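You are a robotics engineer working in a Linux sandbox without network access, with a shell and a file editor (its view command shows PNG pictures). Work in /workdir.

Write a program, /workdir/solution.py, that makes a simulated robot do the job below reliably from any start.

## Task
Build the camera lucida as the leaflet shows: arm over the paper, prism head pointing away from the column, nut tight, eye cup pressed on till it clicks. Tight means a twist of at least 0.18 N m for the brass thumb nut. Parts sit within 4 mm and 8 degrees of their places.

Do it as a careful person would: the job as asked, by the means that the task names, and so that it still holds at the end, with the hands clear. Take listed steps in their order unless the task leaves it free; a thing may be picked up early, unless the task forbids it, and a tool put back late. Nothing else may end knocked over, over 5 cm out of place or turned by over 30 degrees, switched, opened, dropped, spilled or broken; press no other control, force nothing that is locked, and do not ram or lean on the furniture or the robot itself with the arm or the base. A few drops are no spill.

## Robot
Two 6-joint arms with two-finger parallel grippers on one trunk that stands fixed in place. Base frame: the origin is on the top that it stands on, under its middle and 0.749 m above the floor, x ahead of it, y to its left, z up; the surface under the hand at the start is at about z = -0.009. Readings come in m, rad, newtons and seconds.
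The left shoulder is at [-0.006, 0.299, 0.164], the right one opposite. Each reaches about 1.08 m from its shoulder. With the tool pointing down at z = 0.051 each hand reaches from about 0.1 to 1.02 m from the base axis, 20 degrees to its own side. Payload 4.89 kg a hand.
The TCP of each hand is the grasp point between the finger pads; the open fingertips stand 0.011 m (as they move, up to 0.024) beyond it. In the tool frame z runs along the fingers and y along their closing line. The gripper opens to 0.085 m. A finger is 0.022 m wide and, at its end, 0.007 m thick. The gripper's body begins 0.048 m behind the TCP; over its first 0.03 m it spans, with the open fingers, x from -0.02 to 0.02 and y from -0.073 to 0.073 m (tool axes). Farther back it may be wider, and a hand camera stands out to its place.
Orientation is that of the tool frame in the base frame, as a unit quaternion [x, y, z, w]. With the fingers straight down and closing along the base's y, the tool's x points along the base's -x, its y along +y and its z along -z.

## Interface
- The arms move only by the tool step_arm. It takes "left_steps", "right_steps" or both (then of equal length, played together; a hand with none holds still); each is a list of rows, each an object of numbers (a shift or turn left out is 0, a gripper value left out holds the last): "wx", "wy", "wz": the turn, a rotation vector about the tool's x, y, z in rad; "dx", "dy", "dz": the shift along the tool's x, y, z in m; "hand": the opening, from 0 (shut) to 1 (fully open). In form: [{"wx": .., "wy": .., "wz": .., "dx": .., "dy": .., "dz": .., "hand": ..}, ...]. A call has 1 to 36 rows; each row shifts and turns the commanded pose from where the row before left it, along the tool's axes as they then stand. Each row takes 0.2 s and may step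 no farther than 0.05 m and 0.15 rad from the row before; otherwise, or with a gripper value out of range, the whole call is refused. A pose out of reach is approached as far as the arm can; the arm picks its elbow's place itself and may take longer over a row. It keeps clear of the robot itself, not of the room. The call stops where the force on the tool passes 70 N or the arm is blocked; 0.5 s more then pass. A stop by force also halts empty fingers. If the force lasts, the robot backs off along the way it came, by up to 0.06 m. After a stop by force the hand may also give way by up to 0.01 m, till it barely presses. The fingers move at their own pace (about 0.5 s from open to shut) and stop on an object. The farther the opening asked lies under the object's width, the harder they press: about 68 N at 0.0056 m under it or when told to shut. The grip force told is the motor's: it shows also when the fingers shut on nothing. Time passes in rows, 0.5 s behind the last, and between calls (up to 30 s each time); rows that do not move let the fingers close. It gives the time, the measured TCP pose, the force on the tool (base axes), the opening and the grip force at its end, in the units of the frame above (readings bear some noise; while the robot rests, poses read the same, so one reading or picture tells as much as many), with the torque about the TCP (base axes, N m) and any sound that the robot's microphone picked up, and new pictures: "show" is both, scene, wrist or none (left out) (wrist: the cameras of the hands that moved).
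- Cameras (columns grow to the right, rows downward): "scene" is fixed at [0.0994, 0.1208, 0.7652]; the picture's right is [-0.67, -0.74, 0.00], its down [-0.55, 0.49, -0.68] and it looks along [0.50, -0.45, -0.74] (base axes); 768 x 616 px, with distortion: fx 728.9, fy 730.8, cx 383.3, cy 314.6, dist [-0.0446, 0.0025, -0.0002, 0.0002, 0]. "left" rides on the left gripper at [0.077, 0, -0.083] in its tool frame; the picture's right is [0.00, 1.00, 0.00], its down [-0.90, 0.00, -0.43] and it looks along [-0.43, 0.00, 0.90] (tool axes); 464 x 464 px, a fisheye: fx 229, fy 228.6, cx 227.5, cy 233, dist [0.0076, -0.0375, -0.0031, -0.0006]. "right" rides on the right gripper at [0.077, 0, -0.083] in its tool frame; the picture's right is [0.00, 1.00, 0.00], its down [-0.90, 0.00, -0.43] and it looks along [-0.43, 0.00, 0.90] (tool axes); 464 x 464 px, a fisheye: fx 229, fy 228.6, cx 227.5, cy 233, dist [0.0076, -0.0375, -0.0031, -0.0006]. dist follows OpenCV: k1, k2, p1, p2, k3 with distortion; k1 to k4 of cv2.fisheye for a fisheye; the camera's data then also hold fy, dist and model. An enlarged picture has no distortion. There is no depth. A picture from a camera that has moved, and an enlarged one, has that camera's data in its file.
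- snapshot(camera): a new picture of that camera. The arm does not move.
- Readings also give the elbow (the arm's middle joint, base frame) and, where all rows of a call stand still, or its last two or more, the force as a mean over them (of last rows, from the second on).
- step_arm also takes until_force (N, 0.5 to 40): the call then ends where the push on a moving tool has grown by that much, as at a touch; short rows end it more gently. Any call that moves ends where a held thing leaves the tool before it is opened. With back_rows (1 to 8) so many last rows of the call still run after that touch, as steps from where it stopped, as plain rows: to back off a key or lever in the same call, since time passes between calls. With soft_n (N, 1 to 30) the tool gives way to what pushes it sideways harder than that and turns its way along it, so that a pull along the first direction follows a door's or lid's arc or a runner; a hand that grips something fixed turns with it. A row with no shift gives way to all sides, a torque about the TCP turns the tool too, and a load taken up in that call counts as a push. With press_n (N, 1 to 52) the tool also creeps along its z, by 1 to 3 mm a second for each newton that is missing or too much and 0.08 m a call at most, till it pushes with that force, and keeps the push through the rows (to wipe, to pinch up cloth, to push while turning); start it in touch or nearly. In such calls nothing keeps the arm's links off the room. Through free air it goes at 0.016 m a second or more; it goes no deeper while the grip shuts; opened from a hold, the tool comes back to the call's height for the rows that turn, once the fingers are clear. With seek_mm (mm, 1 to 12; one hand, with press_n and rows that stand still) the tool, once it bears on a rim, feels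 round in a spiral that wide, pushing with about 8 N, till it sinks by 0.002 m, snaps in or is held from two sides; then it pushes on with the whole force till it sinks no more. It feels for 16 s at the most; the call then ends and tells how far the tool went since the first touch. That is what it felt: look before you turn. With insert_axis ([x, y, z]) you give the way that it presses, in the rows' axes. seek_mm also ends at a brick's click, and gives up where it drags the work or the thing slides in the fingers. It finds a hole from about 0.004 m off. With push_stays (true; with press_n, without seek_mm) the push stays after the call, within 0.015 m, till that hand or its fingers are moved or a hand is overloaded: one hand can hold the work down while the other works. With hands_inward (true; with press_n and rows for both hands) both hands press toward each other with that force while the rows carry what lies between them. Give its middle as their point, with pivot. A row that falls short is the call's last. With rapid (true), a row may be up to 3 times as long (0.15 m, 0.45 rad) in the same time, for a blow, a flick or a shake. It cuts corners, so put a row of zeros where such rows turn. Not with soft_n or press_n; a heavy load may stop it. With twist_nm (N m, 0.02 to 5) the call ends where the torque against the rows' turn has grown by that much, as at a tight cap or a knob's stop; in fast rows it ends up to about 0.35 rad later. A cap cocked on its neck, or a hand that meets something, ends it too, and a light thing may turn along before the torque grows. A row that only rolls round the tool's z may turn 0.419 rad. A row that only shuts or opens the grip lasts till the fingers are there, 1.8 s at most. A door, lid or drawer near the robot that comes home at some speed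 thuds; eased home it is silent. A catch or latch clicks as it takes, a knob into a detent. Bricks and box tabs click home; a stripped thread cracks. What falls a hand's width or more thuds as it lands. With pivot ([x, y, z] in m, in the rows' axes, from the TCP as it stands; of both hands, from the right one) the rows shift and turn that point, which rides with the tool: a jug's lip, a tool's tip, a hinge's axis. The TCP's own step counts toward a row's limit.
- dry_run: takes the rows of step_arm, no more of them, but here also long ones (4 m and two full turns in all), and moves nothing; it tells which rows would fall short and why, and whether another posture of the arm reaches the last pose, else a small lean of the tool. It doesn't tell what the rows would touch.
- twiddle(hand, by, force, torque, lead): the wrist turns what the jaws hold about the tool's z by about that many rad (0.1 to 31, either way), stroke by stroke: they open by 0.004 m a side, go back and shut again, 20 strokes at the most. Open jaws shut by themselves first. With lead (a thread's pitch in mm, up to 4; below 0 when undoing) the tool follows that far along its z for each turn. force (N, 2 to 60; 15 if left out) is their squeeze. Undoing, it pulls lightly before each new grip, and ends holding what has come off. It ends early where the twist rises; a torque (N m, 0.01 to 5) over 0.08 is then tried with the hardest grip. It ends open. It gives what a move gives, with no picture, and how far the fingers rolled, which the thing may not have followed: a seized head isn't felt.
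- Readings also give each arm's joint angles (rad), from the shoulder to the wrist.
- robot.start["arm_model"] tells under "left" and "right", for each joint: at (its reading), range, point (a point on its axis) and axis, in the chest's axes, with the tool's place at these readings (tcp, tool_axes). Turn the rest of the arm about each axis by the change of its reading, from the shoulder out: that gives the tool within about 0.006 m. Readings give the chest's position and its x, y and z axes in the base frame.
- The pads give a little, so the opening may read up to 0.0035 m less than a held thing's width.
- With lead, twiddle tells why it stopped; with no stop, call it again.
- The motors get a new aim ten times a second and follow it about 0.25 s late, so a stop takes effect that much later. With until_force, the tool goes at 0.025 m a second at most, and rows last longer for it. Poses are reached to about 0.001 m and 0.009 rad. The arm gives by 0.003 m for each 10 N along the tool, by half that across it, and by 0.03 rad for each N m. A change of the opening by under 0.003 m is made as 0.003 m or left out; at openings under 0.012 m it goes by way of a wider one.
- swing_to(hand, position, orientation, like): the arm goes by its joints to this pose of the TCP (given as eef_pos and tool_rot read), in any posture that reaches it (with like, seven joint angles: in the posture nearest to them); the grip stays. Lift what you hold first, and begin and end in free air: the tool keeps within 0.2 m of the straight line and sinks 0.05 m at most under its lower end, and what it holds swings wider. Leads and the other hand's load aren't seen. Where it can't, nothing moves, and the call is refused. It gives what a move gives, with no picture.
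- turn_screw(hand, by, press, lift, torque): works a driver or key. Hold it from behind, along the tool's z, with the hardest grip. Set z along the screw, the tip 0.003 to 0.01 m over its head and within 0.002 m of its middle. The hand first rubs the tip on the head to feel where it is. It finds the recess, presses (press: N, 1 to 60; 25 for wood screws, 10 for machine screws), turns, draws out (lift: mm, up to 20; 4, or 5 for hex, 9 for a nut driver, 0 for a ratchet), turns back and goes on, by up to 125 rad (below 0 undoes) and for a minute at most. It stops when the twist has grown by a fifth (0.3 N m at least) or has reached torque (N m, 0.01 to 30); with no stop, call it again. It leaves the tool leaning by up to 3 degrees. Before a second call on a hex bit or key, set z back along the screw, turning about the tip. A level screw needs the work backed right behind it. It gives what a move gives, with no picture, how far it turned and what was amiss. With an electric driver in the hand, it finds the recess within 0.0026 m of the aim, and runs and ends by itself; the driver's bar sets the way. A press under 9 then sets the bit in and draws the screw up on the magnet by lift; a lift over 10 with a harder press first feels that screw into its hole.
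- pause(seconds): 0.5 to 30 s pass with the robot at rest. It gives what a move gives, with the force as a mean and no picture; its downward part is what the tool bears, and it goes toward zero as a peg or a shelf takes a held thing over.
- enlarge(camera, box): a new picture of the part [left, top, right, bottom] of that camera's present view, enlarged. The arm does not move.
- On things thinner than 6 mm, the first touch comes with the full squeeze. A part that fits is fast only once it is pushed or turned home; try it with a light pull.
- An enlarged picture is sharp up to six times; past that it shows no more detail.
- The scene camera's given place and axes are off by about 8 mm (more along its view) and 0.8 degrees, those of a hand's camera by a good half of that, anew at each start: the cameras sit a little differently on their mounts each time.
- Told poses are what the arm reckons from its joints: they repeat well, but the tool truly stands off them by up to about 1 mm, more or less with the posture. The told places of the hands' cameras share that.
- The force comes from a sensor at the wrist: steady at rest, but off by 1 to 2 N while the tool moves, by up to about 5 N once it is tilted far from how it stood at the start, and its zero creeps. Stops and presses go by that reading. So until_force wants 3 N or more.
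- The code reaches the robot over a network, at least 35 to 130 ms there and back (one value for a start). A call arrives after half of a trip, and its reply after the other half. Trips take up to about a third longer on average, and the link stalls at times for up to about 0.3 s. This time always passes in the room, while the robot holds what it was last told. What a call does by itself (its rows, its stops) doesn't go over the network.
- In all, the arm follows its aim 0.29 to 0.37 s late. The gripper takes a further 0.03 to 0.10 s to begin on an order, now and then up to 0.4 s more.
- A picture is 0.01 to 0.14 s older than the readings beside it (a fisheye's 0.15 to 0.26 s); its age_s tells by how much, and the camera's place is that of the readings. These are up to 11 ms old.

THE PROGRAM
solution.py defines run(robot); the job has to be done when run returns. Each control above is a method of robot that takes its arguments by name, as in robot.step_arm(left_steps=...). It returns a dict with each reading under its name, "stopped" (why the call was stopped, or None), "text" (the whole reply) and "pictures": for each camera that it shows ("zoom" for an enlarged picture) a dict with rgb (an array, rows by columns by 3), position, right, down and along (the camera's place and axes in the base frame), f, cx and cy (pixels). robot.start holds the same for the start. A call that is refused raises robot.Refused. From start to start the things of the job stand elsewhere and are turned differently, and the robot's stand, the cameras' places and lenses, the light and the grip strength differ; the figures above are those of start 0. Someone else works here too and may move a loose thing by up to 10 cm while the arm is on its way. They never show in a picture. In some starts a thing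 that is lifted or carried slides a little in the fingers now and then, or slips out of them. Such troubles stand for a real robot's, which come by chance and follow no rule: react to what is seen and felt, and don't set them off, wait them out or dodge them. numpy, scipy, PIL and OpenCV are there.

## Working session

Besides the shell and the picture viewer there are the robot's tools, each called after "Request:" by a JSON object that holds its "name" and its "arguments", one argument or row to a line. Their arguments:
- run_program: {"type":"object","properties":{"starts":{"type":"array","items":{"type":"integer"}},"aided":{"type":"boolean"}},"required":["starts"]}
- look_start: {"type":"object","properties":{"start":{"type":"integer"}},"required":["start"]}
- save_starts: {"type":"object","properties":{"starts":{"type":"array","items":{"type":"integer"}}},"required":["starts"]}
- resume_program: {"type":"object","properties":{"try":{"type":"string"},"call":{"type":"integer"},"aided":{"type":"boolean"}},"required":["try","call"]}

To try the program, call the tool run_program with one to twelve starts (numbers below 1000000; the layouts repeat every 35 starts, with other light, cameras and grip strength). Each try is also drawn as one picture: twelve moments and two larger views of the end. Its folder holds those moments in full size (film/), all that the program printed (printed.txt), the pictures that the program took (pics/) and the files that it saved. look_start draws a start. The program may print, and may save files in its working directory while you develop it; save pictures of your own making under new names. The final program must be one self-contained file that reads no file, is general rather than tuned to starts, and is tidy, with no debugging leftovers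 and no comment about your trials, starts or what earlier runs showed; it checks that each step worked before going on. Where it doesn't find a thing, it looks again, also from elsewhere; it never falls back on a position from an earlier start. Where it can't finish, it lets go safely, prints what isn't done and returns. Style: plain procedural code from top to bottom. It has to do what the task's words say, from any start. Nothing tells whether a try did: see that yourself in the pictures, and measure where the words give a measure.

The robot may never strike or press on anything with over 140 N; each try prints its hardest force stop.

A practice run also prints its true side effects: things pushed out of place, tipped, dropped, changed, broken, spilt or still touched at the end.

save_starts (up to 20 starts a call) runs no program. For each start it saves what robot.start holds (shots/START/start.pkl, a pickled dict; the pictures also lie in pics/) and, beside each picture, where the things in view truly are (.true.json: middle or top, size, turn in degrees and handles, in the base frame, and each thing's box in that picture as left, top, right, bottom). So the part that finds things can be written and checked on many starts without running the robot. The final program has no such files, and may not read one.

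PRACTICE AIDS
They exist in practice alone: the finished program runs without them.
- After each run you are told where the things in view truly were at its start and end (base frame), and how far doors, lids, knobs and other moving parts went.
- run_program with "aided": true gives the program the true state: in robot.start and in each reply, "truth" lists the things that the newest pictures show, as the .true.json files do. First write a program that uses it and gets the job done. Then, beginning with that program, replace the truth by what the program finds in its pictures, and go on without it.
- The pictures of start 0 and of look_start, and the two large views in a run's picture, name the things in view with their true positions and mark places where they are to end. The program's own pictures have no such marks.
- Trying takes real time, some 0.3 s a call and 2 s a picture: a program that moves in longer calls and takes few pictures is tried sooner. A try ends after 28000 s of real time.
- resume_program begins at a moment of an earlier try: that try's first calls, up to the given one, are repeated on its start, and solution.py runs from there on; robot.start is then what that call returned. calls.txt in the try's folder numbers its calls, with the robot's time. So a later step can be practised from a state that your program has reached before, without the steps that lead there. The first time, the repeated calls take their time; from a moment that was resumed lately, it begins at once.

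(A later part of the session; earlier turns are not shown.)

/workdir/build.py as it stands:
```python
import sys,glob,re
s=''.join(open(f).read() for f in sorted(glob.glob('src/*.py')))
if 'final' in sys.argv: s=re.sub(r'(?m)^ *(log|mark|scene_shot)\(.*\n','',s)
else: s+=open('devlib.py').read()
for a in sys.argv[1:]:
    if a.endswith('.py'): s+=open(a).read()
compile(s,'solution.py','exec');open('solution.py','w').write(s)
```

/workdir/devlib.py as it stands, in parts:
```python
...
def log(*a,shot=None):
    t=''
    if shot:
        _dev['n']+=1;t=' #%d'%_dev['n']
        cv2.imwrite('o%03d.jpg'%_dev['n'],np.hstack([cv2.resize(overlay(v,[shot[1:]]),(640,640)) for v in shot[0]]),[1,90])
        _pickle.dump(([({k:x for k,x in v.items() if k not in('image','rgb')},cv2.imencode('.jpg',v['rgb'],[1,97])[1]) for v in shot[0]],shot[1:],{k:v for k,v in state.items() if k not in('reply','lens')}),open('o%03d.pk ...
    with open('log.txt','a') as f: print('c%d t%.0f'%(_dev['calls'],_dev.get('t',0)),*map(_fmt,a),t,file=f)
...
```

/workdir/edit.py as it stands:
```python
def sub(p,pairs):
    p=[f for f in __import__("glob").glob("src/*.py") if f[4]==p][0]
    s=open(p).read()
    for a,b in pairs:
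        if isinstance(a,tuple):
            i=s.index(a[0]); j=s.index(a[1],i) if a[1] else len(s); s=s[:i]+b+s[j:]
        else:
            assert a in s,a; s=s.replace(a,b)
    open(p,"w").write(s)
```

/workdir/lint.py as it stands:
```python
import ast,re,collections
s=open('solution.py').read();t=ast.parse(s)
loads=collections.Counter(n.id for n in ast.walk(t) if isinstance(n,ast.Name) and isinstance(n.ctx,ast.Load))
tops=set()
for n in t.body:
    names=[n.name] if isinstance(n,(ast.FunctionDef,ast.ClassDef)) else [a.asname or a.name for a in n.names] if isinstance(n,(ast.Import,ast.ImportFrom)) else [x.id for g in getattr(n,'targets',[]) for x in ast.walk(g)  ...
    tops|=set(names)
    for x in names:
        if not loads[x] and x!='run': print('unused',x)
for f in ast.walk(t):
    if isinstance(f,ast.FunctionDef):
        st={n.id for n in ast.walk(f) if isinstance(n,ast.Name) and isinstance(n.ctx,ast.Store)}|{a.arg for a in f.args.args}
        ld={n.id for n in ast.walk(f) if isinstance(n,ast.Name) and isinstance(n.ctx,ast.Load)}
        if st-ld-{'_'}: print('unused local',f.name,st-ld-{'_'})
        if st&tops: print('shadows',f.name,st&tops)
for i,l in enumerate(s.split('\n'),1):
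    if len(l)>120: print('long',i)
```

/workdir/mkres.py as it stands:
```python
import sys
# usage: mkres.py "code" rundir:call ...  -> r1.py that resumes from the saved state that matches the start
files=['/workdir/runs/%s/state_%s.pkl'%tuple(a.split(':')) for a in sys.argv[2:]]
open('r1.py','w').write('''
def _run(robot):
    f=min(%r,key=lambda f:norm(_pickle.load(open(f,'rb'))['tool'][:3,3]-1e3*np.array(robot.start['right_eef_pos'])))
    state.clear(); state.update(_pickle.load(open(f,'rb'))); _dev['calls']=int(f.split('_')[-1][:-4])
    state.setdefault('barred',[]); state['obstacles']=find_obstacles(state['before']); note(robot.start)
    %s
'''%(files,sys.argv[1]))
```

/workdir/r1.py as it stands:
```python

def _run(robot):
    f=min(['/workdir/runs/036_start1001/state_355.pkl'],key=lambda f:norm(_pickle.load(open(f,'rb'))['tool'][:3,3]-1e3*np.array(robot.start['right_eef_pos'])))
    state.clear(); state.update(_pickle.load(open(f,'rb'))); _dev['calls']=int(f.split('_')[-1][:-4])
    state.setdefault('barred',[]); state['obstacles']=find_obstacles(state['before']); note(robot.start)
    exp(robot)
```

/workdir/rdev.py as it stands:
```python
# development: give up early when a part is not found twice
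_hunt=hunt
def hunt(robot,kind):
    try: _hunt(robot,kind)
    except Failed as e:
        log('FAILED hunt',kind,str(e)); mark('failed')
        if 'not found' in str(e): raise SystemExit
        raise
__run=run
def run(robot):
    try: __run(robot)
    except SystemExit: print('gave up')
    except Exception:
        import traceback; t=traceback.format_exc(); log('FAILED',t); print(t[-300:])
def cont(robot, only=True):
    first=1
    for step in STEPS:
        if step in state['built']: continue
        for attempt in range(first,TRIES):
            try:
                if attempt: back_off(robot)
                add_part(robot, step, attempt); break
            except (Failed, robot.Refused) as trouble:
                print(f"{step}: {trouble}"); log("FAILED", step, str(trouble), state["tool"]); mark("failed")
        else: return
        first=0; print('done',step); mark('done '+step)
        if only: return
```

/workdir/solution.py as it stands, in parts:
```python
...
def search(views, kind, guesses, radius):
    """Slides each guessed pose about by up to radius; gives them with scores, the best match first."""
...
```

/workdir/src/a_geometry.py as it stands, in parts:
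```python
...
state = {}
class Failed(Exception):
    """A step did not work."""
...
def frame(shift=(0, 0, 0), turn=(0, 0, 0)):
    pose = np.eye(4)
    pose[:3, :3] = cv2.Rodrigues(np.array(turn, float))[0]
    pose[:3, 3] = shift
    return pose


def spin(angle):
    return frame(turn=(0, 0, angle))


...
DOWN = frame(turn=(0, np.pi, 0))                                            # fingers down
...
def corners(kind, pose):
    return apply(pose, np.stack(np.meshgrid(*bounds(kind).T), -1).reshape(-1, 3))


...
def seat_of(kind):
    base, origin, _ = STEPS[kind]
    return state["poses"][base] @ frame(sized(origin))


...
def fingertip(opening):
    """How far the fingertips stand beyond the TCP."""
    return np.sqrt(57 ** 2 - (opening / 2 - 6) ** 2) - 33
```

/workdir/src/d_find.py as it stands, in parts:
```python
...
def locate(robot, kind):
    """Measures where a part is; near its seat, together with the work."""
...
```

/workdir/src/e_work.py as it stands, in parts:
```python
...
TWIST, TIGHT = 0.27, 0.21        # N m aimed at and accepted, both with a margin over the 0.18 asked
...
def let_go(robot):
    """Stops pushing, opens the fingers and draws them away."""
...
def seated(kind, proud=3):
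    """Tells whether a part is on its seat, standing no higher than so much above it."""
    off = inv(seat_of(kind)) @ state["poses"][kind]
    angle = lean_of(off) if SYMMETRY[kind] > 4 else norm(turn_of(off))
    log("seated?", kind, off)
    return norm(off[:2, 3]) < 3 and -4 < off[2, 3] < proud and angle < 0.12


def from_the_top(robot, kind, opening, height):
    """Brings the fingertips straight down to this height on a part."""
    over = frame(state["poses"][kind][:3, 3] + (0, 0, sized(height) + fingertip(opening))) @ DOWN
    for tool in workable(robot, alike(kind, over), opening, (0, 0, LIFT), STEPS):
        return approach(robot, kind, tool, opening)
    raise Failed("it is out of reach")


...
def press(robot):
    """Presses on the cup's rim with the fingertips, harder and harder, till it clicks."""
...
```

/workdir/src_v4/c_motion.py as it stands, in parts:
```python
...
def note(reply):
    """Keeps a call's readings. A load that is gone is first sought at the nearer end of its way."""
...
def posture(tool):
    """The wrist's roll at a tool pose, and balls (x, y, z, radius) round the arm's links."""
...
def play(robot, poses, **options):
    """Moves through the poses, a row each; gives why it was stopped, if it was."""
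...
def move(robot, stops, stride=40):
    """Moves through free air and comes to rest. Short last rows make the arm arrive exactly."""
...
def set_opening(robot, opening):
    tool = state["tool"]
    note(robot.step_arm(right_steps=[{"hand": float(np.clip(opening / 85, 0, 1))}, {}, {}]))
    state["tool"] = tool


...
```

```bash
cd /workdir && python3 - <<'E'
from edit import sub
sub('e',[(("def twist_home","def press(robot)"),'''def twist_home(robot, share):
    """Turns the nut on in small steps; gives the greatest twist felt.

    A push, this share of the grip's force, keeps the board from turning along. A steady twist shows
    that it turns all the same; under a weak grip the twist comes and goes with the nut's corners.
    """
    over = frame((*state["tool"][:2, 3], seat_of("nut")[2, 3] + 7 + fingertip(25))) @ DOWN
    move(robot, [over @ spin(-0.6 - posture(over)[0])], 10)
    zero = state["reply"]["right_wrist_torque"][2]
    set_opening(robot, 10)
    push = float(np.clip(share * state["reply"]["right_grip_force"], 1, 70 * share))
    twists = []
    while len(twists) < 26 and max(twists, default=0) < TWIST:
        play(robot, [state["tool"] @ spin(0.015 * k) for k in (1, 2, 3, 3, 3, 3)], press_n=push)
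        if state["tool"][2, 3] < over[2, 3] - 4:
            break
        twists.append(state["reply"]["right_wrist_torque"][2] - zero)
        if len(twists) > 6 and np.ptp(twists[-6:]) < 0.055:
            break
    log("twist", push, twists, "sunk", over[2, 3] - state["tool"][2, 3], state["reply"]["right_grip_force"])
    let_go(robot)
    return max(twists, default=0)


def tighten(robot):
    """Runs the nut down till it bears, then twists it tight, with other pushes if it falls short."""
    twist = 0
    for share in (0.2, 0.1, 0.3, 0.05, 0.05):
        from_the_top(robot, "nut", 40, 5.5)
        for _ in range(6):
            note(robot.twiddle(hand="right", by=25, force=20, torque=0.08, lead=1.0))
            log("twiddle", state["reply"]["stopped"], state["reply"].get("fingers rolled"), inv(seat_of("nut")) @ state["tool"])
            if state["reply"]["stopped"]:
                break
        felt = twist_home(robot, share)
        state["poses"]["nut"] = seat_of("nut")
        locate(robot, "nut")
        twist = max(twist, felt) if seated("nut") else 0
        if twist > AMPLE:
            break
    if twist < TIGHT:
        raise Failed("it did not get tight")
    print(f"The nut took {twist:.2f} N m.")


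'''),
("TWIST, TIGHT = 0.27, 0.21        # N m aimed at and accepted, both with a margin over the 0.18 asked",
 "TWIST, AMPLE, TIGHT = 0.27, 0.215, 0.185     # N m on the nut: aimed at, enough to stop trying, the least")])
E
cat > r2.py <<'E'
def truth(robot):
    r=robot.snapshot(camera='scene')
    return [t['yaw'] for t in r['truth'] if any(w in str(t.get('name')) for w in('brass','board'))]
_th=twist_home
def twist_home(robot,share):
    r=_th(robot,share); log('yaws',truth(robot)); return r
def exp(robot):
    log('yaws',truth(robot))
    tighten(robot)
E
grep -H -E "MARK fasten nut| twist " runs/0{29,30,31,32,33,34}*/log.txt | grep -v twiddle | cut -c1-150
```

```text
runs/030_start18/log.txt:c724 t1597 MARK fasten nut 
runs/030_start18/log.txt:c740 t1814 twist 14 [0.08 0.18 0.24 0.27 0.35] sunk -0.16 83.30 
runs/031_start15/log.txt:c248 t367 MARK fasten nut 
runs/031_start15/log.txt:c265 t564 twist 14 [0.12 0.19 0.24 0.22 0.26 0.28] sunk -0.14 33.50 
runs/031_start16/log.txt:c293 t447 MARK fasten nut 
runs/031_start16/log.txt:c307 t615 twist 14 [0.18 0.19 0.24 0.27] sunk -0.39 93.90 
runs/031_start19/log.txt:c387 t566 MARK fasten nut 
runs/031_start19/log.txt:c405 t765 twist 14 [0.17 0.21 0.17 0.08 0.14 0.25 0.30] sunk 0.95 91.00 
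runs/031_start20/log.txt:c344 t565 MARK fasten nut 
runs/031_start20/log.txt:c360 t756 twist 14 [0.13 0.20 0.24 0.27 0.29] sunk -0.19 84.00 
runs/031_start21/log.txt:c327 t510 MARK fasten nut 
runs/031_start21/log.txt:c339 t709 twist 14 [0.29] sunk -0.33 74.10 
runs/031_start22/log.txt:c242 t382 MARK fasten nut 
runs/031_start22/log.txt:c261 t585 twist 14 [0.13 0.17 0.07 0.01 0.09 0.20 0.23 0.28] sunk 0.90 94.50 
runs/031_start23/log.txt:c237 t362 MARK fasten nut 
runs/031_start23/log.txt:c253 t572 twist 14 [0.12 0.18 0.18 0.23 0.29] sunk -0.26 90.80 
runs/031_start24/log.txt:c238 t375 MARK fasten nut 
runs/031_start24/log.txt:c255 t593 twist 14 [0.03 0.09 0.09 0.08 0.06 0.07] sunk -2.51 0.10 
runs/031_start24/log.txt:c294 t665 twist 22 [0.10 0.15 0.18 0.21 0.27] sunk -0.52 68.80 
runs/032_start25/log.txt:c516 t841 MARK fasten nut 
runs/032_start25/log.txt:c531 t1002 twist 14 [0.16 0.19 0.25 0.26 0.30] sunk 0.01 65.80 
runs/032_start27/log.txt:c488 t844 MARK fasten nut 
runs/032_start27/log.txt:c505 t1044 twist 14 [0.08 0.04 0.12 0.18 0.23 0.27] sunk 1.77 32.90 
runs/032_start28/log.txt:c513 t822 MARK fasten nut 
runs/032_start28/log.txt:c529 t986 twist 14 [0.09 0.16 0.20 0.18 0.16] sunk 4.85 33.10 
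runs/032_start28/log.txt:c564 t1046 twist 22 [] sunk 6.03 32.50 
runs/032_start28/log.txt:c608 t1122 twist 6 [0.10 0.04 0.01 0.13 0.22 0.26 0.22 0.21 0.15 0.12] sunk 2.20 32.50 
runs/034_start29/log.txt:c655 t1115 MARK fasten nut 
runs/034_start29/log.txt:c670 t1300 twist 14 [0.15 0.19 0.22 0.28] sunk 0.07 43.10 
runs/034_start30/log.txt:c683 t1222 MARK fasten nut 
runs/034_start30/log.txt:c698 t1392 twist 14 [0.14 0.16 0.20 0.25 0.34] sunk -0.10 70.40 
runs/034_start31/log.txt:c531 t950 MARK fasten nut 
runs/034_start31/log.txt:c546 t1148 twist 14 [0.00 0.06 0.18] sunk 4.01 38.60 
runs/034_start31/log.txt:c589 t1227 twist 7 [0.03 0.13 0.18 0.21 0.23 0.17 0.17 0.12 0.08] sunk 2.18 38.80 
runs/034_start32/log.txt:c760 t1519 MARK fasten nut 
runs/034_start32/log.txt:c776 t1676 twist 14 [0.12 0.15 0.20 0.22 0.24 0.32] sunk 0.05 55.10 
runs/034_start33/log.txt:c910 t1681 MARK fasten nut 
runs/034_start33/log.txt:c927 t1886 twist 14 [0.19 0.25 0.21 0.12 0.01 0.06] sunk 0.96 78.60 
runs/034_start34/log.txt:c716 t1318 MARK fasten nut 
runs/034_start34/log.txt:c730 t1518 twist 14 [0.18 0.26 0.31] sunk -0.32 63.60 
```

```bash
cd /workdir && python3 mkres.py "exp(robot)" 036_start1001:239 032_start28:513 034_start31:531 034_start33:910 && python3 build.py r2.py r1.py rdev.py
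```

```text
(no output)
```

Request:
{"name": "resume_program", "arguments": {
  "try": "036_start1001",
  "call": 239,
  "aided": true
}}

```text
start 1001: the program ran to its end; ended at 1067 s after 294 calls; force stops 0; side effects: none; picture: runs/041_start1001/film.png
truly, at the start (base frame, m): lucida board middle [0.48, -0.459, 0.023], turned -170.0 degrees; brass column middle [0.69, -0.46, 0.069], turned -177.0 degrees; prism arm middle [0.373, -0.253, 0.011], turned 133.0 degrees; prism head middle [0.293, -0.389, 0.013], turned 55.0 degrees; brass thumb nut middle [0.662, -0.389, 0.005], turned 76.0 degrees; eye cup middle [0.587, -0.316, 0.005], turned -150.0 degrees; leaflet middle [0.479, -0.724, 0.13], turned 178.0 degrees; column holder middle [0.69, -0.46, 0.01], turned -177.0 degrees; black thumb nut middle [0.823, -0.323, 0.005], turned 176.0 degrees
truly, at the end (base frame, m): lucida board middle [0.48, -0.46, 0.023], turned -170.0 degrees; brass column middle [0.561, -0.446, 0.084], turned -172.0 degrees; prism arm middle [0.524, -0.451, 0.136], turned -172.0 degrees; prism head middle [0.293, -0.389, 0.013], turned 55.0 degrees; brass thumb nut middle [0.561, -0.446, 0.144], turned 119.0 degrees; eye cup middle [0.587, -0.316, 0.005], turned -150.0 degrees; column holder middle [0.69, -0.46, 0.01], turned -177.0 degrees; leaflet middle [0.479, -0.724, 0.13], turned 178.0 degrees; grid pane middle [0.85, -0.465, 0.052], turned -94.0 degrees; pane holder middle [0.849, -0.465, 0.009], turned 176.0 degrees; black thumb nut middle [0.823, -0.323, 0.005], turned 176.0 degrees; black thumb nut middle [0.887, -0.337, 0.005], turned 176.0 degrees
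The nut took 0.22 N m.
```

Request:
{"name": "resume_program", "arguments": {
  "try": "032_start28",
  "call": 513,
  "aided": true
}}

```text
start 28: the program ran to its end; ended at 1045 s after 62 calls; force stops 0; side effects: none; picture: runs/042_start28/film.png
truly, at the start (base frame, m): lucida board middle [0.41, -0.4, 0.024], turned -161.0 degrees; brass column middle [0.7, -0.276, 0.07], turned -168.0 degrees; prism arm middle [0.686, -0.402, 0.011], turned -88.0 degrees; prism head middle [0.542, -0.214, 0.014], turned 100.0 degrees; brass thumb nut middle [0.353, -0.258, 0.005], turned -14.0 degrees; eye cup middle [0.56, -0.147, 0.005], turned -13.0 degrees; leaflet middle [0.597, -0.632, 0.132], turned -173.0 degrees; column holder middle [0.7, -0.276, 0.011], turned -168.0 degrees
truly, at the end (base frame, m): lucida board middle [0.41, -0.4, 0.024], turned -162.0 degrees; brass column middle [0.488, -0.374, 0.085], turned 17.0 degrees; prism arm middle [0.453, -0.384, 0.137], turned -164.0 degrees; prism head middle [0.542, -0.214, 0.014], turned 100.0 degrees; brass thumb nut middle [0.488, -0.374, 0.145], turned -135.0 degrees; eye cup middle [0.56, -0.147, 0.005], turned -13.0 degrees; leaflet middle [0.597, -0.632, 0.132], turned -173.0 degrees; column holder middle [0.7, -0.276, 0.011], turned -168.0 degrees
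The nut took 0.26 N m.
```

Request:
{"name": "resume_program", "arguments": {
  "try": "034_start31",
  "call": 531,
  "aided": true
}}

```text
start 31: the program ran to its end; ended at 1210 s after 58 calls; force stops 0; side effects: none; picture: runs/043_start31/film.png
truly, at the start (base frame, m): lucida board middle [0.521, -0.373, 0.023], turned -178.0 degrees; brass column middle [0.73, -0.332, 0.071], turned -168.0 degrees; prism arm middle [0.647, -0.189, 0.01], turned 82.0 degrees; prism head middle [0.326, -0.383, 0.013], turned -92.0 degrees; brass thumb nut middle [0.422, -0.255, 0.004], turned 34.0 degrees; eye cup middle [0.275, -0.313, 0.005], turned -30.0 degrees; leaflet middle [0.494, -0.613, 0.129], turned 177.0 degrees; column holder middle [0.73, -0.332, 0.01], turned -168.0 degrees
truly, at the end (base frame, m): lucida board middle [0.521, -0.373, 0.023], turned -178.0 degrees; brass column middle [0.605, -0.369, 0.086], turned -178.0 degrees; prism arm middle [0.567, -0.371, 0.139], turned -178.0 degrees; prism head middle [0.326, -0.383, 0.013], turned -92.0 degrees; brass thumb nut middle [0.605, -0.369, 0.148], turned 83.0 degrees; eye cup middle [0.275, -0.313, 0.005], turned -30.0 degrees; column holder middle [0.732, -0.332, 0.01], turned -167.0 degrees; leaflet middle [0.494, -0.613, 0.129], turned 177.0 degrees; grid pane middle [0.888, -0.347, 0.05], turned -86.0 degrees; pane holder middle [0.886, -0.347, 0.007], turned -176.0 degrees; black thumb nut middle [0.842, -0.209, 0.004], turned -176.0 degrees; black thumb nut middle [0.908, -0.215, 0.004], turned -176.0 degrees
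The nut took 0.24 N m.
```

```bash
cd /workdir && for d in 041_start1001 042_start28 043_start31; do W=220 ./lg $d " twist |yaws" | grep -v twiddle; done
cat >> r2.py <<'E'
def exp2(robot):
    log('yaws',truth(robot))
    global TWIST
    TWIST=0.45
    from_the_top(robot, "nut", 40, 5.5)
    for _ in range(6):
        note(robot.twiddle(hand="right", by=25, force=20, torque=0.08, lead=1.0))
        if state["reply"]["stopped"]: break
    twist_home(robot,0.015)
E
python3 mkres.py "exp2(robot)" 031_start16:293 031_start23:237 && python3 build.py r2.py r1.py rdev.py
```

```text
c240 t0 yaws [-170.00 -170.00 156.00] 
c277 t604 twist 4.26 [0.01 0.06 0.05 0.01 0.00 0.06 0.10 0.14 0.16 0.13 0.13 0.11 0.09 0.07 0.05 0.03 0.00 0.05 0.08 0.15 0.17 0.13 0.13 0.11 0.11] sunk 4.09 21.60 
c281 t610 yaws [-170.00 -172.00 131.00] 
c338 t719 twist 2.16 [0.07 0.11 0.10 0.07 0.04 0.02 0.02 0.09 0.14 0.18 0.17 0.13 0.13 0.10 0.09 0.09 0.07 0.04 0.00 0.06 0.12 0.17 0.17 0.15 0.14 0.11] sunk 0.87 22.10 
c342 t725 yaws [-170.00 -172.00 127.00] 
c386 t809 twist 6.48 [0.11 0.11 0.09 0.07 0.04 0.04 0.01 0.00 0.05 0.11 0.16 0.15] sunk 4.07 21.70 
c390 t816 yaws [-170.00 -172.00 126.00] 
c446 t922 twist 1.09 [0.15 0.13 0.11 0.12 0.11 0.07 0.05 0.03 0.00 0.07 0.09 0.19 0.15 0.15 0.11 0.12 0.10 0.08 0.05 0.05 -0.01 0.07 0.12 0.17 0.17 0.13] sunk 0.27 21.80 
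c450 t927 yaws [-170.00 -172.00 122.00] 
c507 t1037 twist 1.09 [0.18 0.22 0.15 0.14 0.11 0.10 0.07 0.05 0.05 -0.01 0.06 0.09 0.16 0.19 0.15 0.14 0.12 0.11 0.09 0.07 0.03 -0.02 0.02 0.08 0.16 0.17] sunk -1.33 22.00 
c511 t1042 yaws [-170.00 -172.00 119.00] 
c514 t0 yaws [-161.00 18.00 12.00] 
c549 t1017 twist 6.56 [0.01 0.03 0.10 0.16 0.18 0.21 0.21 0.24 0.26 0.22 0.19 0.20 0.16 0.15 0.10 0.07 0.02 0.02 0.09 0.18 0.21 0.26 0.21 0.19] sunk 4.25 32.70 
c553 t1022 yaws [-162.00 17.00 -135.00] 
c532 t0 yaws [-178.00 -178.00 -43.00] 
c563 t1180 twist 7.82 [0.05 0.11 0.14 0.14 0.19 0.20 0.23 0.24 0.22 0.18 0.19 0.14 0.10 0.10 0.06 0.00 -0.02 0.05 0.14] sunk 4.11 38.40 
c568 t1187 yaws [-178.00 -178.00 83.00] 
```

Request:
{"name": "resume_program", "arguments": {
  "try": "031_start16",
  "call": 293,
  "aided": true
}}

```text
start 16: the program ran to its end; ended at 667 s after 42 calls; force stops 0; side effects: none; picture: runs/044_start16/film.png
truly, at the start (base frame, m): lucida board middle [0.416, -0.545, 0.017], turned 169.0 degrees; brass column middle [0.631, -0.545, 0.063], turned 155.0 degrees; prism arm middle [0.487, -0.392, 0.004], turned 17.0 degrees; prism head middle [0.265, -0.47, 0.007], turned 113.0 degrees; brass thumb nut middle [0.356, -0.282, -0.002], turned -137.0 degrees; eye cup middle [0.413, -0.322, -0.002], turned 150.0 degrees; leaflet middle [0.355, -0.778, 0.128], turned 165.0 degrees
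truly, at the end (base frame, m): lucida board middle [0.476, -0.542, 0.017], turned 125.0 degrees; brass column middle [0.523, -0.609, 0.078], turned 125.0 degrees; prism arm middle [0.501, -0.578, 0.129], turned 125.0 degrees; prism head middle [0.265, -0.47, 0.007], turned 113.0 degrees; brass thumb nut middle [0.522, -0.609, 0.138], turned -54.0 degrees; eye cup middle [0.413, -0.322, -0.002], turned 150.0 degrees; column holder middle [0.631, -0.545, 0.003], turned 155.0 degrees; leaflet middle [0.355, -0.778, 0.128], turned 165.0 degrees; grid pane middle [0.779, -0.599, 0.053], turned -103.0 degrees; pane holder middle [0.777, -0.599, 0.003], turned 167.0 degrees; black thumb nut middle [0.774, -0.455, -0.002], turned 167.0 degrees; black thumb nut middle [0.835, -0.479, -0.002], turned 167.0 degrees
```

Request:
{"name": "resume_program", "arguments": {
  "try": "031_start23",
  "call": 237,
  "aided": true
}}

```text
start 23: the program ran to its end; ended at 582 s after 25 calls; force stops 0; side effects: none; picture: runs/045_start23/film.png
truly, at the start (base frame, m): lucida board middle [0.508, -0.417, 0.019], turned 178.0 degrees; brass column middle [0.697, -0.453, 0.065], turned 166.0 degrees; prism arm middle [0.693, -0.305, 0.006], turned -143.0 degrees; prism head middle [0.602, -0.239, 0.009], turned 132.0 degrees; brass thumb nut middle [0.383, -0.198, 0.0], turned -110.0 degrees; eye cup middle [0.343, -0.318, 0.001], turned -124.0 degrees; leaflet middle [0.488, -0.648, 0.122], turned -173.0 degrees; column holder middle [0.697, -0.453, 0.006], turned 166.0 degrees
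truly, at the end (base frame, m): lucida board middle [0.507, -0.414, 0.019], turned 175.0 degrees; brass column middle [0.589, -0.42, 0.081], turned 174.0 degrees; prism arm middle [0.552, -0.417, 0.133], turned 174.0 degrees; prism head middle [0.602, -0.239, 0.009], turned 132.0 degrees; brass thumb nut middle [0.589, -0.42, 0.141], turned 158.0 degrees; eye cup middle [0.343, -0.318, 0.001], turned -124.0 degrees; column holder middle [0.697, -0.453, 0.006], turned 166.0 degrees; leaflet middle [0.488, -0.648, 0.122], turned -173.0 degrees; grid pane middle [0.903, -0.368, 0.05], turned -88.0 degrees; pane holder middle [0.901, -0.368, 0.004], turned -178.0 degrees; black thumb nut middle [0.86, -0.23, 0.0], turned -178.0 degrees; black thumb nut middle [0.926, -0.237, 0.0], turned -178.0 degrees
```

```bash
cd /workdir && for d in 044_start16 045_start23; do W=220 ./lg $d " twist |yaws" | grep -v twiddle; done; grep -n "def seat_of" -A14 src/*.py; grep -n "def find_work" -A25 src/d_find.py;  grep -n "def locate" -A25 src/d_find.py
```

```text
c294 t0 yaws [169.00 169.00 -139.00] 
c331 t662 twist 1.05 [0.17 0.26 0.27 0.27 0.33 0.29 0.22 0.25 0.25 0.22 0.30 0.27 0.25 0.23 0.26 0.20 0.25 0.21 0.23 0.25 0.19 0.29 0.25 0.28 0.23 0.23] sunk -0.69 93.70 
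c335 t667 yaws [125.00 125.00 -54.00] 
c238 t0 yaws [178.00 178.00 -129.00] 
c258 t576 twist 1.05 [0.14 0.19 0.19 0.24 0.25 0.27 0.29 0.25 0.26] sunk 0.04 90.60 
c262 t582 yaws [175.00 174.00 158.00] 
src/a_geometry.py:197:def seat_of(kind):
src/a_geometry.py-198-    base, origin, _ = STEPS[kind]
src/a_geometry.py-199-    return state["poses"][base] @ frame(sized(origin))
src/a_geometry.py-200-
src/a_geometry.py-201-
src/a_geometry.py-202-def box_distance(points, pose, box):
src/a_geometry.py-203-    beyond = abs(apply(inv(pose), points) - box.mean(0)) - np.ptp(box, axis=0) / 2
src/a_geometry.py-204-    return norm(np.maximum(beyond, 0), axis=1) + np.minimum(beyond.max(1), 0)
src/a_geometry.py-205-
src/a_geometry.py-206-
src/a_geometry.py-207-def room_round(points, skip):
src/a_geometry.py-208-    """How far points are from the obstacles and from all parts but the skipped ones."""
src/a_geometry.py-209-    things = [(pose, sized(box)) for kind, pose in state["poses"].items() if kind not in skip
src/a_geometry.py-210-              for box in SHAPES[kind]["boxes"]]
src/a_geometry.py-211-    distances = [box_distance(points, *thing) for thing in things + state["obstacles"]]
109:def find_work(robot):
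110-    """Finds the board again, with all that is built on it."""
111-    if survey(robot, ["board"])[1]:
112-        raise Failed("the board was not found")
113-    for kind in state["built"]:
114-        state["poses"][kind] = seat_of(kind)
115-    missing = examine(robot, *reversed(state["built"]), "board")
116-    if missing:
117-        raise Failed("not seen in place: " + ", ".join(missing))
118-
119-
120-def locate(robot, kind):
121-    """Measures where a part is; near its seat, together with the work."""
122-    missing = [kind]
123-    if kind in state["poses"]:
124-        near = norm((state["poses"][kind] - seat_of(kind))[:3, 3]) < 20
125-        missing = examine(robot, kind, *([*state["built"], "board"] if near else []))
126-    if set(missing) - {kind}:
127-        find_work(robot)
128-        state["poses"][kind] = seat_of(kind)
129-        missing = examine(robot, kind)
130-    if missing:
131-        hunt(robot, kind)
132-
133-
134-def calibrate(robot):
120:def locate(robot, kind):
121-    """Measures where a part is; near its seat, together with the work."""
122-    missing = [kind]
123-    if kind in state["poses"]:
124-        near = norm((state["poses"][kind] - seat_of(kind))[:3, 3]) < 20
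125-        missing = examine(robot, kind, *([*state["built"], "board"] if near else []))
126-    if set(missing) - {kind}:
127-        find_work(robot)
128-        state["poses"][kind] = seat_of(kind)
129-        missing = examine(robot, kind)
130-    if missing:
131-        hunt(robot, kind)
132-
133-
134-def calibrate(robot):
135-    """Measures the camera's true mount, the table's height and the kit's size on the board."""
136-    board = state["poses"]["board"]
137-    angles = [(0, 0, 150), (-2.4, 0, 50), (-0.8, 0, 50), (0.8, 0, 50), (2.4, 0, 50), (1.57, -0.5, 50), (0, 0.4, 50)]
138-    views, matches = [], []
139-    for _ in go_round(robot, apply(board, sized((0, 0, 56))), angles):
140-        view = close_look(robot, features("board", board))
141-        pose, quality = pin_down(view, "board", board, 30, ROUGHLY)
142-        log("calib view", quality, pose, shot=([view], "board", pose))
143-        if quality > GOOD_FIT:
144-            views.append(view)
145-            matches.append(match_edges(view, "board", pose, 0.6))
```

```bash
cd /workdir && python3 - <<'E'
from edit import sub
sub('e',[("if len(twists) > 6 and np.ptp(twists[-6:]) < 0.055:","if len(twists) > 7 and min(twists[-7:]) > 0.7 * max(twists) - 0.03:"),
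("""A steady twist shows
    that it turns all the same; under a weak grip the twist comes and goes with the nut's corners.""","""A lasting twist shows
    that it turns all the same; under a weak grip the twist comes and goes with the nut's corners.""")])
E
python3 - <<'E'
import re,glob
for f in sorted(glob.glob('/workdir/runs/04[1-5]*/log.txt')):
    for l in open(f):
        m=re.search(r' twist [\d.]+ \[(.*?)\]',l)
        if m:
            t=list(map(float,m[1].split()))
            k=next((k for k in range(8,len(t)+1) if min(t[k-7:k])>0.7*max(t[:k])-0.03),None)
            print(f[14:27],len(t),k,max(t),max(t[:k]))
E
python3 build.py final && python3 lint.py; wc solution.py; cp -r src src_v5
```

```text
041_start1001 25 13 0.17 0.16
041_start1001 26 None 0.18 0.18
041_start1001 12 None 0.16 0.16
041_start1001 26 None 0.19 0.19
041_start1001 26 None 0.22 0.22
042_start28/l 24 10 0.26 0.26
043_start31/l 19 9 0.24 0.24
044_start16/l 26 8 0.33 0.33
045_start23/l 9 8 0.29 0.29
 1438  8845 66395 solution.py
```

Request:
{"name": "run_program", "arguments": {
  "starts": [1011,1012,1013,1014,1015,1016,1017,1018,1019,1020,1021,1022]
}}

```text
start 1011: the simulator could not run this start; take another

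start 1012: the program ran to its end; ended at 815 s after 442 calls; force stops 0; side effects: none; picture: runs/046_start1012/film.png
truly, at the start (base frame, m): lucida board middle [0.432, -0.356, 0.02], turned 169.0 degrees; brass column middle [0.616, -0.419, 0.066], turned -159.0 degrees; prism arm middle [0.641, -0.185, 0.008], turned -106.0 degrees; prism head middle [0.226, -0.214, 0.011], turned -50.0 degrees; brass thumb nut middle [0.218, -0.407, 0.002], turned -17.0 degrees; eye cup middle [0.447, -0.213, 0.002], turned -25.0 degrees; leaflet middle [0.53, -0.585, 0.118], turned -173.0 degrees; column holder middle [0.616, -0.419, 0.007], turned -159.0 degrees; black thumb nut middle [0.78, -0.189, 0.002], turned -178.0 degrees
truly, at the end (base frame, m): lucida board middle [0.432, -0.356, 0.02], turned 169.0 degrees; brass column middle [0.512, -0.371, 0.081], turned 169.0 degrees; prism arm middle [0.476, -0.364, 0.132], turned 169.0 degrees; prism head middle [0.432, -0.355, 0.148], turned 169.0 degrees; brass thumb nut middle [0.512, -0.37, 0.14], turned -4.0 degrees; eye cup middle [0.422, -0.353, 0.166], turned -37.0 degrees; column holder middle [0.616, -0.418, 0.007], turned -159.0 degrees; leaflet middle [0.53, -0.585, 0.118], turned -173.0 degrees; grid pane middle [0.822, -0.328, 0.053], turned -88.0 degrees; pane holder middle [0.82, -0.328, 0.006], turned -178.0 degrees; black thumb nut middle [0.78, -0.189, 0.002], turned -178.0 degrees; black thumb nut middle [0.846, -0.197, 0.002], turned -178.0 degrees
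The nut took 0.29 N m.
The camera lucida is built.

start 1013: the program ran to its end; ended at 1276 s after 569 calls; force stops 0; side effects: none; picture: runs/046_start1013/film.png
truly, at the start (base frame, m): lucida board middle [0.485, -0.394, 0.021], turned -174.0 degrees; brass column middle [0.657, -0.455, 0.067], turned -173.0 degrees; prism arm middle [0.711, -0.338, 0.009], turned -25.0 degrees; prism head middle [0.251, -0.245, 0.011], turned 33.0 degrees; brass thumb nut middle [0.487, -0.187, 0.003], turned 110.0 degrees; eye cup middle [0.378, -0.256, 0.003], turned -131.0 degrees; leaflet middle [0.511, -0.654, 0.13], turned -177.0 degrees; column holder middle [0.657, -0.455, 0.008], turned -173.0 degrees; black thumb nut middle [0.826, -0.287, 0.003], turned 178.0 degrees; grid pane middle [0.858, -0.428, 0.056], turned -92.0 degrees
truly, at the end (base frame, m): lucida board middle [0.484, -0.394, 0.021], turned -173.0 degrees; brass column middle [0.564, -0.385, 0.082], turned -173.0 degrees; prism arm middle [0.527, -0.389, 0.133], turned -174.0 degrees; prism head middle [0.482, -0.393, 0.149], turned -174.0 degrees; brass thumb nut middle [0.563, -0.385, 0.141], turned -118.0 degrees; eye cup middle [0.473, -0.394, 0.166], turned -124.0 degrees; column holder middle [0.657, -0.455, 0.008], turned -173.0 degrees; leaflet middle [0.511, -0.654, 0.13], turned -177.0 degrees; grid pane middle [0.858, -0.428, 0.056], turned -92.0 degrees; black thumb nut middle [0.826, -0.287, 0.003], turned 178.0 degrees; pane holder middle [0.856, -0.428, 0.008], turned 178.0 degrees; black thumb nut middle [0.891, -0.299, 0.003], turned 178.0 degrees
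arm: it has been moved
The nut took 0.28 N m.
The camera lucida is built.

start 1014: the program ran to its end; ended at 986 s after 541 calls; force stops 0; side effects: none; picture: runs/046_start1014/film.png
truly, at the start (base frame, m): lucida board middle [0.587, -0.244, 0.02], turned -74.0 degrees; brass column middle [0.811, -0.279, 0.068], turned 164.0 degrees; prism arm middle [0.739, -0.111, 0.006], turned 50.0 degrees; prism head middle [0.371, -0.399, 0.009], turned -21.0 degrees; brass thumb nut middle [0.34, -0.162, 0.0], turned 156.0 degrees; eye cup middle [0.439, -0.293, 0.0], turned 58.0 degrees; leaflet middle [0.593, -0.551, 0.124], turned -156.0 degrees
truly, at the end (base frame, m): lucida board middle [0.587, -0.243, 0.02], turned -75.0 degrees; brass column middle [0.564, -0.16, 0.084], turned -165.0 degrees; prism arm middle [0.575, -0.198, 0.138], turned -75.0 degrees; prism head middle [0.587, -0.245, 0.156], turned -75.0 degrees; brass thumb nut middle [0.565, -0.161, 0.147], turned -16.0 degrees; eye cup middle [0.59, -0.255, 0.174], turned -21.0 degrees; leaflet middle [0.593, -0.551, 0.124], turned -156.0 degrees; column holder middle [0.811, -0.279, 0.006], turned 164.0 degrees
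arm: it slipped out of the fingers
The nut took 0.30 N m.
The camera lucida is built.

start 1015: the program ran to its end; ended at 1022 s after 552 calls; force stops 0; side effects: none; picture: runs/046_start1015/film.png
truly, at the start (base frame, m): lucida board middle [0.508, -0.392, 0.017], turned 178.0 degrees; brass column middle [0.701, -0.332, 0.062], turned 179.0 degrees; prism arm middle [0.659, -0.206, 0.004], turned 121.0 degrees; prism head middle [0.293, -0.212, 0.007], turned -25.0 degrees; brass thumb nut middle [0.47, -0.227, -0.002], turned -43.0 degrees; eye cup middle [0.324, -0.407, -0.001], turned 43.0 degrees; leaflet middle [0.537, -0.627, 0.125], turned 180.0 degrees; column holder middle [0.701, -0.332, 0.004], turned 179.0 degrees
truly, at the end (base frame, m): lucida board middle [0.508, -0.392, 0.017], turned 179.0 degrees; brass column middle [0.589, -0.394, 0.077], turned 179.0 degrees; prism arm middle [0.552, -0.393, 0.128], turned 178.0 degrees; prism head middle [0.506, -0.391, 0.144], turned 178.0 degrees; brass thumb nut middle [0.588, -0.394, 0.137], turned -177.0 degrees; eye cup middle [0.496, -0.391, 0.162], turned 72.0 degrees; column holder middle [0.701, -0.332, 0.004], turned 179.0 degrees; leaflet middle [0.537, -0.627, 0.125], turned 180.0 degrees; grid pane middle [0.905, -0.317, 0.048], turned -84.0 degrees; black thumb nut middle [0.853, -0.182, -0.002], turned -174.0 degrees; pane holder middle [0.903, -0.317, 0.003], turned -174.0 degrees
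The nut took 0.27 N m.
head: it has been moved
The camera lucida is built.

start 1016: the program ran to its end; ended at 1209 s after 570 calls; force stops 0; side effects: none; picture: runs/046_start1016/film.png
truly, at the start (base frame, m): lucida board middle [0.457, -0.489, 0.021], turned 176.0 degrees; brass column middle [0.663, -0.578, 0.069], turned 147.0 degrees; prism arm middle [0.614, -0.347, 0.008], turned -103.0 degrees; prism head middle [0.252, -0.262, 0.011], turned -152.0 degrees; brass thumb nut middle [0.243, -0.561, 0.001], turned -179.0 degrees; eye cup middle [0.504, -0.35, 0.002], turned -72.0 degrees; leaflet middle [0.451, -0.75, 0.124], turned 174.0 degrees; column holder middle [0.663, -0.578, 0.007], turned 147.0 degrees
truly, at the end (base frame, m): lucida board middle [0.457, -0.489, 0.021], turned 176.0 degrees; brass column middle [0.543, -0.494, 0.085], turned 176.0 degrees; prism arm middle [0.503, -0.491, 0.138], turned 176.0 degrees; prism head middle [0.456, -0.487, 0.155], turned 175.0 degrees; brass thumb nut middle [0.542, -0.494, 0.147], turned 4.0 degrees; eye cup middle [0.446, -0.486, 0.174], turned -65.0 degrees; column holder middle [0.663, -0.578, 0.007], turned 147.0 degrees; black thumb nut middle [0.817, -0.378, 0.001], turned 173.0 degrees; grid pane middle [0.836, -0.521, 0.049], turned -97.0 degrees; pane holder middle [0.834, -0.521, 0.005], turned 173.0 degrees; black thumb nut middle [0.88, -0.396, 0.001], turned 173.0 degrees
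The nut took 0.29 N m.
The camera lucida is built.

start 1017: the program ran to its end; ended at 801 s after 456 calls; force stops 0; side effects: none; picture: runs/046_start1017/film.png
truly, at the start (base frame, m): lucida board middle [0.464, -0.479, 0.023], turned 169.0 degrees; brass column middle [0.651, -0.563, 0.071], turned -171.0 degrees; prism arm middle [0.544, -0.267, 0.01], turned 55.0 degrees; prism head middle [0.306, -0.397, 0.013], turned 105.0 degrees; brass thumb nut middle [0.641, -0.392, 0.003], turned -161.0 degrees; eye cup middle [0.291, -0.472, 0.004], turned 107.0 degrees; leaflet middle [0.464, -0.731, 0.13], turned -180.0 degrees; column holder middle [0.651, -0.563, 0.009], turned -171.0 degrees
truly, at the end (base frame, m): lucida board middle [0.464, -0.479, 0.023], turned 169.0 degrees; brass column middle [0.549, -0.495, 0.087], turned 169.0 degrees; prism arm middle [0.51, -0.487, 0.141], turned 169.0 degrees; prism head middle [0.463, -0.479, 0.158], turned 169.0 degrees; brass thumb nut middle [0.548, -0.495, 0.15], turned -153.0 degrees; eye cup middle [0.453, -0.477, 0.177], turned 133.0 degrees; column holder middle [0.651, -0.563, 0.009], turned -171.0 degrees; black thumb nut middle [0.822, -0.352, 0.003], turned 173.0 degrees; grid pane middle [0.843, -0.495, 0.054], turned -97.0 degrees; pane holder middle [0.841, -0.495, 0.008], turned 173.0 degrees; leaflet middle [0.464, -0.731, 0.13], turned -180.0 degrees; black thumb nut middle [0.885, -0.369, 0.003], turned 173.0 degrees
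The nut took 0.28 N m.
The camera lucida is built.

start 1018: the program ran to its end; ended at 1005 s after 570 calls; force stops 0; side effects: none; picture: runs/046_start1018/film.png
truly, at the start (base frame, m): lucida board middle [0.566, -0.324, 0.02], turned 17.0 degrees; brass column middle [0.763, -0.289, 0.066], turned -178.0 degrees; prism arm middle [0.541, -0.125, 0.007], turned -122.0 degrees; prism head middle [0.388, -0.346, 0.01], turned 42.0 degrees; brass thumb nut middle [0.399, -0.423, 0.001], turned -54.0 degrees; eye cup middle [0.364, -0.255, 0.001], turned 76.0 degrees; leaflet middle [0.592, -0.547, 0.134], turned -170.0 degrees; column holder middle [0.763, -0.289, 0.006], turned -178.0 degrees; black thumb nut middle [0.881, -0.133, 0.001], turned -171.0 degrees
truly, at the end (base frame, m): lucida board middle [0.565, -0.324, 0.02], turned 17.0 degrees; brass column middle [0.487, -0.349, 0.081], turned -163.0 degrees; prism arm middle [0.523, -0.338, 0.133], turned 17.0 degrees; prism head middle [0.567, -0.325, 0.149], turned 16.0 degrees; brass thumb nut middle [0.488, -0.349, 0.142], turned -47.0 degrees; eye cup middle [0.577, -0.322, 0.167], turned 80.0 degrees; leaflet middle [0.592, -0.547, 0.134], turned -170.0 degrees; column holder middle [0.763, -0.289, 0.006], turned -178.0 degrees
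nut: it has been moved
The nut took 0.25 N m.
The camera lucida is built.

start 1019: the program ran to its end; ended at 828 s after 498 calls; force stops 0; side effects: none; picture: runs/046_start1019/film.png
truly, at the start (base frame, m): lucida board middle [0.414, -0.398, 0.018], turned -17.0 degrees; brass column middle [0.68, -0.554, 0.066], turned 168.0 degrees; prism arm middle [0.733, -0.412, 0.005], turned -110.0 degrees; prism head middle [0.257, -0.247, 0.008], turned -90.0 degrees; brass thumb nut middle [0.244, -0.359, -0.002], turned 40.0 degrees; eye cup middle [0.269, -0.307, -0.001], turned -152.0 degrees; leaflet middle [0.377, -0.704, 0.128], turned 166.0 degrees; column holder middle [0.68, -0.554, 0.004], turned 168.0 degrees; grid pane middle [0.829, -0.528, 0.046], turned -99.0 degrees
truly, at the end (base frame, m): lucida board middle [0.414, -0.398, 0.018], turned -17.0 degrees; brass column middle [0.332, -0.373, 0.082], turned 163.0 degrees; prism arm middle [0.37, -0.385, 0.136], turned -17.0 degrees; prism head middle [0.416, -0.399, 0.153], turned -17.0 degrees; brass thumb nut middle [0.333, -0.373, 0.145], turned 172.0 degrees; eye cup middle [0.425, -0.402, 0.172], turned 142.0 degrees; column holder middle [0.68, -0.554, 0.004], turned 168.0 degrees; black thumb nut middle [0.816, -0.384, -0.002], turned 171.0 degrees; grid pane middle [0.829, -0.528, 0.046], turned -99.0 degrees; pane holder middle [0.827, -0.528, 0.002], turned 171.0 degrees; black thumb nut middle [0.878, -0.405, -0.002], turned 171.0 degrees; leaflet middle [0.377, -0.704, 0.128], turned 166.0 degrees
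The nut took 0.30 N m.
The camera lucida is built.

start 1020: the program ran to its end; ended at 851 s after 466 calls; force stops 0; side effects: none; picture: runs/046_start1020/film.png
truly, at the start (base frame, m): lucida board middle [0.47, -0.448, 0.018], turned 174.0 degrees; brass column middle [0.664, -0.481, 0.064], turned 157.0 degrees; prism arm middle [0.62, -0.331, 0.005], turned 12.0 degrees; prism head middle [0.509, -0.324, 0.008], turned 88.0 degrees; brass thumb nut middle [0.627, -0.403, -0.001], turned 18.0 degrees; eye cup middle [0.25, -0.338, 0.0], turned 24.0 degrees; leaflet middle [0.414, -0.695, 0.119], turned 163.0 degrees
truly, at the end (base frame, m): lucida board middle [0.47, -0.448, 0.018], turned 174.0 degrees; brass column middle [0.551, -0.456, 0.079], turned 174.0 degrees; prism arm middle [0.514, -0.451, 0.131], turned 174.0 degrees; prism head middle [0.469, -0.446, 0.147], turned 173.0 degrees; brass thumb nut middle [0.551, -0.455, 0.139], turned -75.0 degrees; eye cup middle [0.459, -0.445, 0.165], turned 39.0 degrees; column holder middle [0.664, -0.481, 0.005], turned 157.0 degrees; black thumb nut middle [0.831, -0.366, -0.001], turned 170.0 degrees; grid pane middle [0.844, -0.51, 0.053], turned -100.0 degrees; leaflet middle [0.414, -0.695, 0.119], turned 163.0 degrees; pane holder middle [0.842, -0.509, 0.004], turned 170.0 degrees; black thumb nut middle [0.894, -0.386, -0.001], turned 170.0 degrees
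The nut took 0.28 N m.
The camera lucida is built.

start 1021: the program ran to its end; ended at 1572 s after 848 calls; force stops 0; side effects: none; picture: runs/046_start1021/film.png
truly, at the start (base frame, m): lucida board middle [0.304, -0.37, 0.021], turned 94.0 degrees; brass column middle [0.546, -0.398, 0.068], turned -162.0 degrees; prism arm middle [0.66, -0.325, 0.008], turned 132.0 degrees; prism head middle [0.556, -0.291, 0.011], turned 139.0 degrees; brass thumb nut middle [0.443, -0.418, 0.002], turned -29.0 degrees; eye cup middle [0.185, -0.333, 0.003], turned 34.0 degrees; leaflet middle [0.429, -0.696, 0.136], turned -176.0 degrees; column holder middle [0.546, -0.398, 0.008], turned -162.0 degrees
truly, at the end (base frame, m): lucida board middle [0.304, -0.37, 0.021], turned 94.0 degrees; brass column middle [0.309, -0.452, 0.083], turned -176.0 degrees; prism arm middle [0.306, -0.414, 0.135], turned 94.0 degrees; prism head middle [0.303, -0.368, 0.151], turned 94.0 degrees; brass thumb nut middle [0.309, -0.451, 0.144], turned 53.0 degrees; eye cup middle [0.302, -0.358, 0.169], turned -125.0 degrees; column holder middle [0.546, -0.398, 0.008], turned -162.0 degrees; grid pane middle [0.784, -0.451, 0.049], turned -92.0 degrees; black thumb nut middle [0.753, -0.309, 0.002], turned 178.0 degrees; pane holder middle [0.783, -0.451, 0.006], turned 178.0 degrees; black thumb nut middle [0.818, -0.322, 0.002], turned 178.0 degrees; leaflet middle [0.429, -0.696, 0.136], turned -176.0 degrees
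nut: it slipped out of the fingers
nut: it slipped out of the fingers
nut: it slipped out of the fingers
The nut took 0.31 N m.
head: it slipped out of the fingers
The camera lucida is built.

start 1022: the program ran to its end; ended at 861 s after 448 calls; force stops 0; side effects: none; picture: runs/046_start1022/film.png
truly, at the start (base frame, m): lucida board middle [0.582, -0.329, 0.024], turned -166.0 degrees; brass column middle [0.773, -0.23, 0.072], turned -168.0 degrees; prism arm middle [0.778, -0.103, 0.01], turned -97.0 degrees; prism head middle [0.315, -0.166, 0.013], turned 29.0 degrees; brass thumb nut middle [0.551, -0.163, 0.004], turned -29.0 degrees; eye cup middle [0.629, -0.151, 0.005], turned -111.0 degrees; leaflet middle [0.539, -0.547, 0.12], turned -169.0 degrees; column holder middle [0.773, -0.23, 0.01], turned -168.0 degrees
truly, at the end (base frame, m): lucida board middle [0.582, -0.329, 0.024], turned -166.0 degrees; brass column middle [0.665, -0.308, 0.088], turned -166.0 degrees; prism arm middle [0.627, -0.318, 0.142], turned -166.0 degrees; prism head middle [0.58, -0.329, 0.159], turned -166.0 degrees; brass thumb nut middle [0.664, -0.308, 0.151], turned 39.0 degrees; eye cup middle [0.57, -0.332, 0.178], turned -110.0 degrees; leaflet middle [0.539, -0.547, 0.12], turned -169.0 degrees; column holder middle [0.773, -0.23, 0.01], turned -168.0 degrees
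The nut took 0.27 N m.
The camera lucida is built.
```

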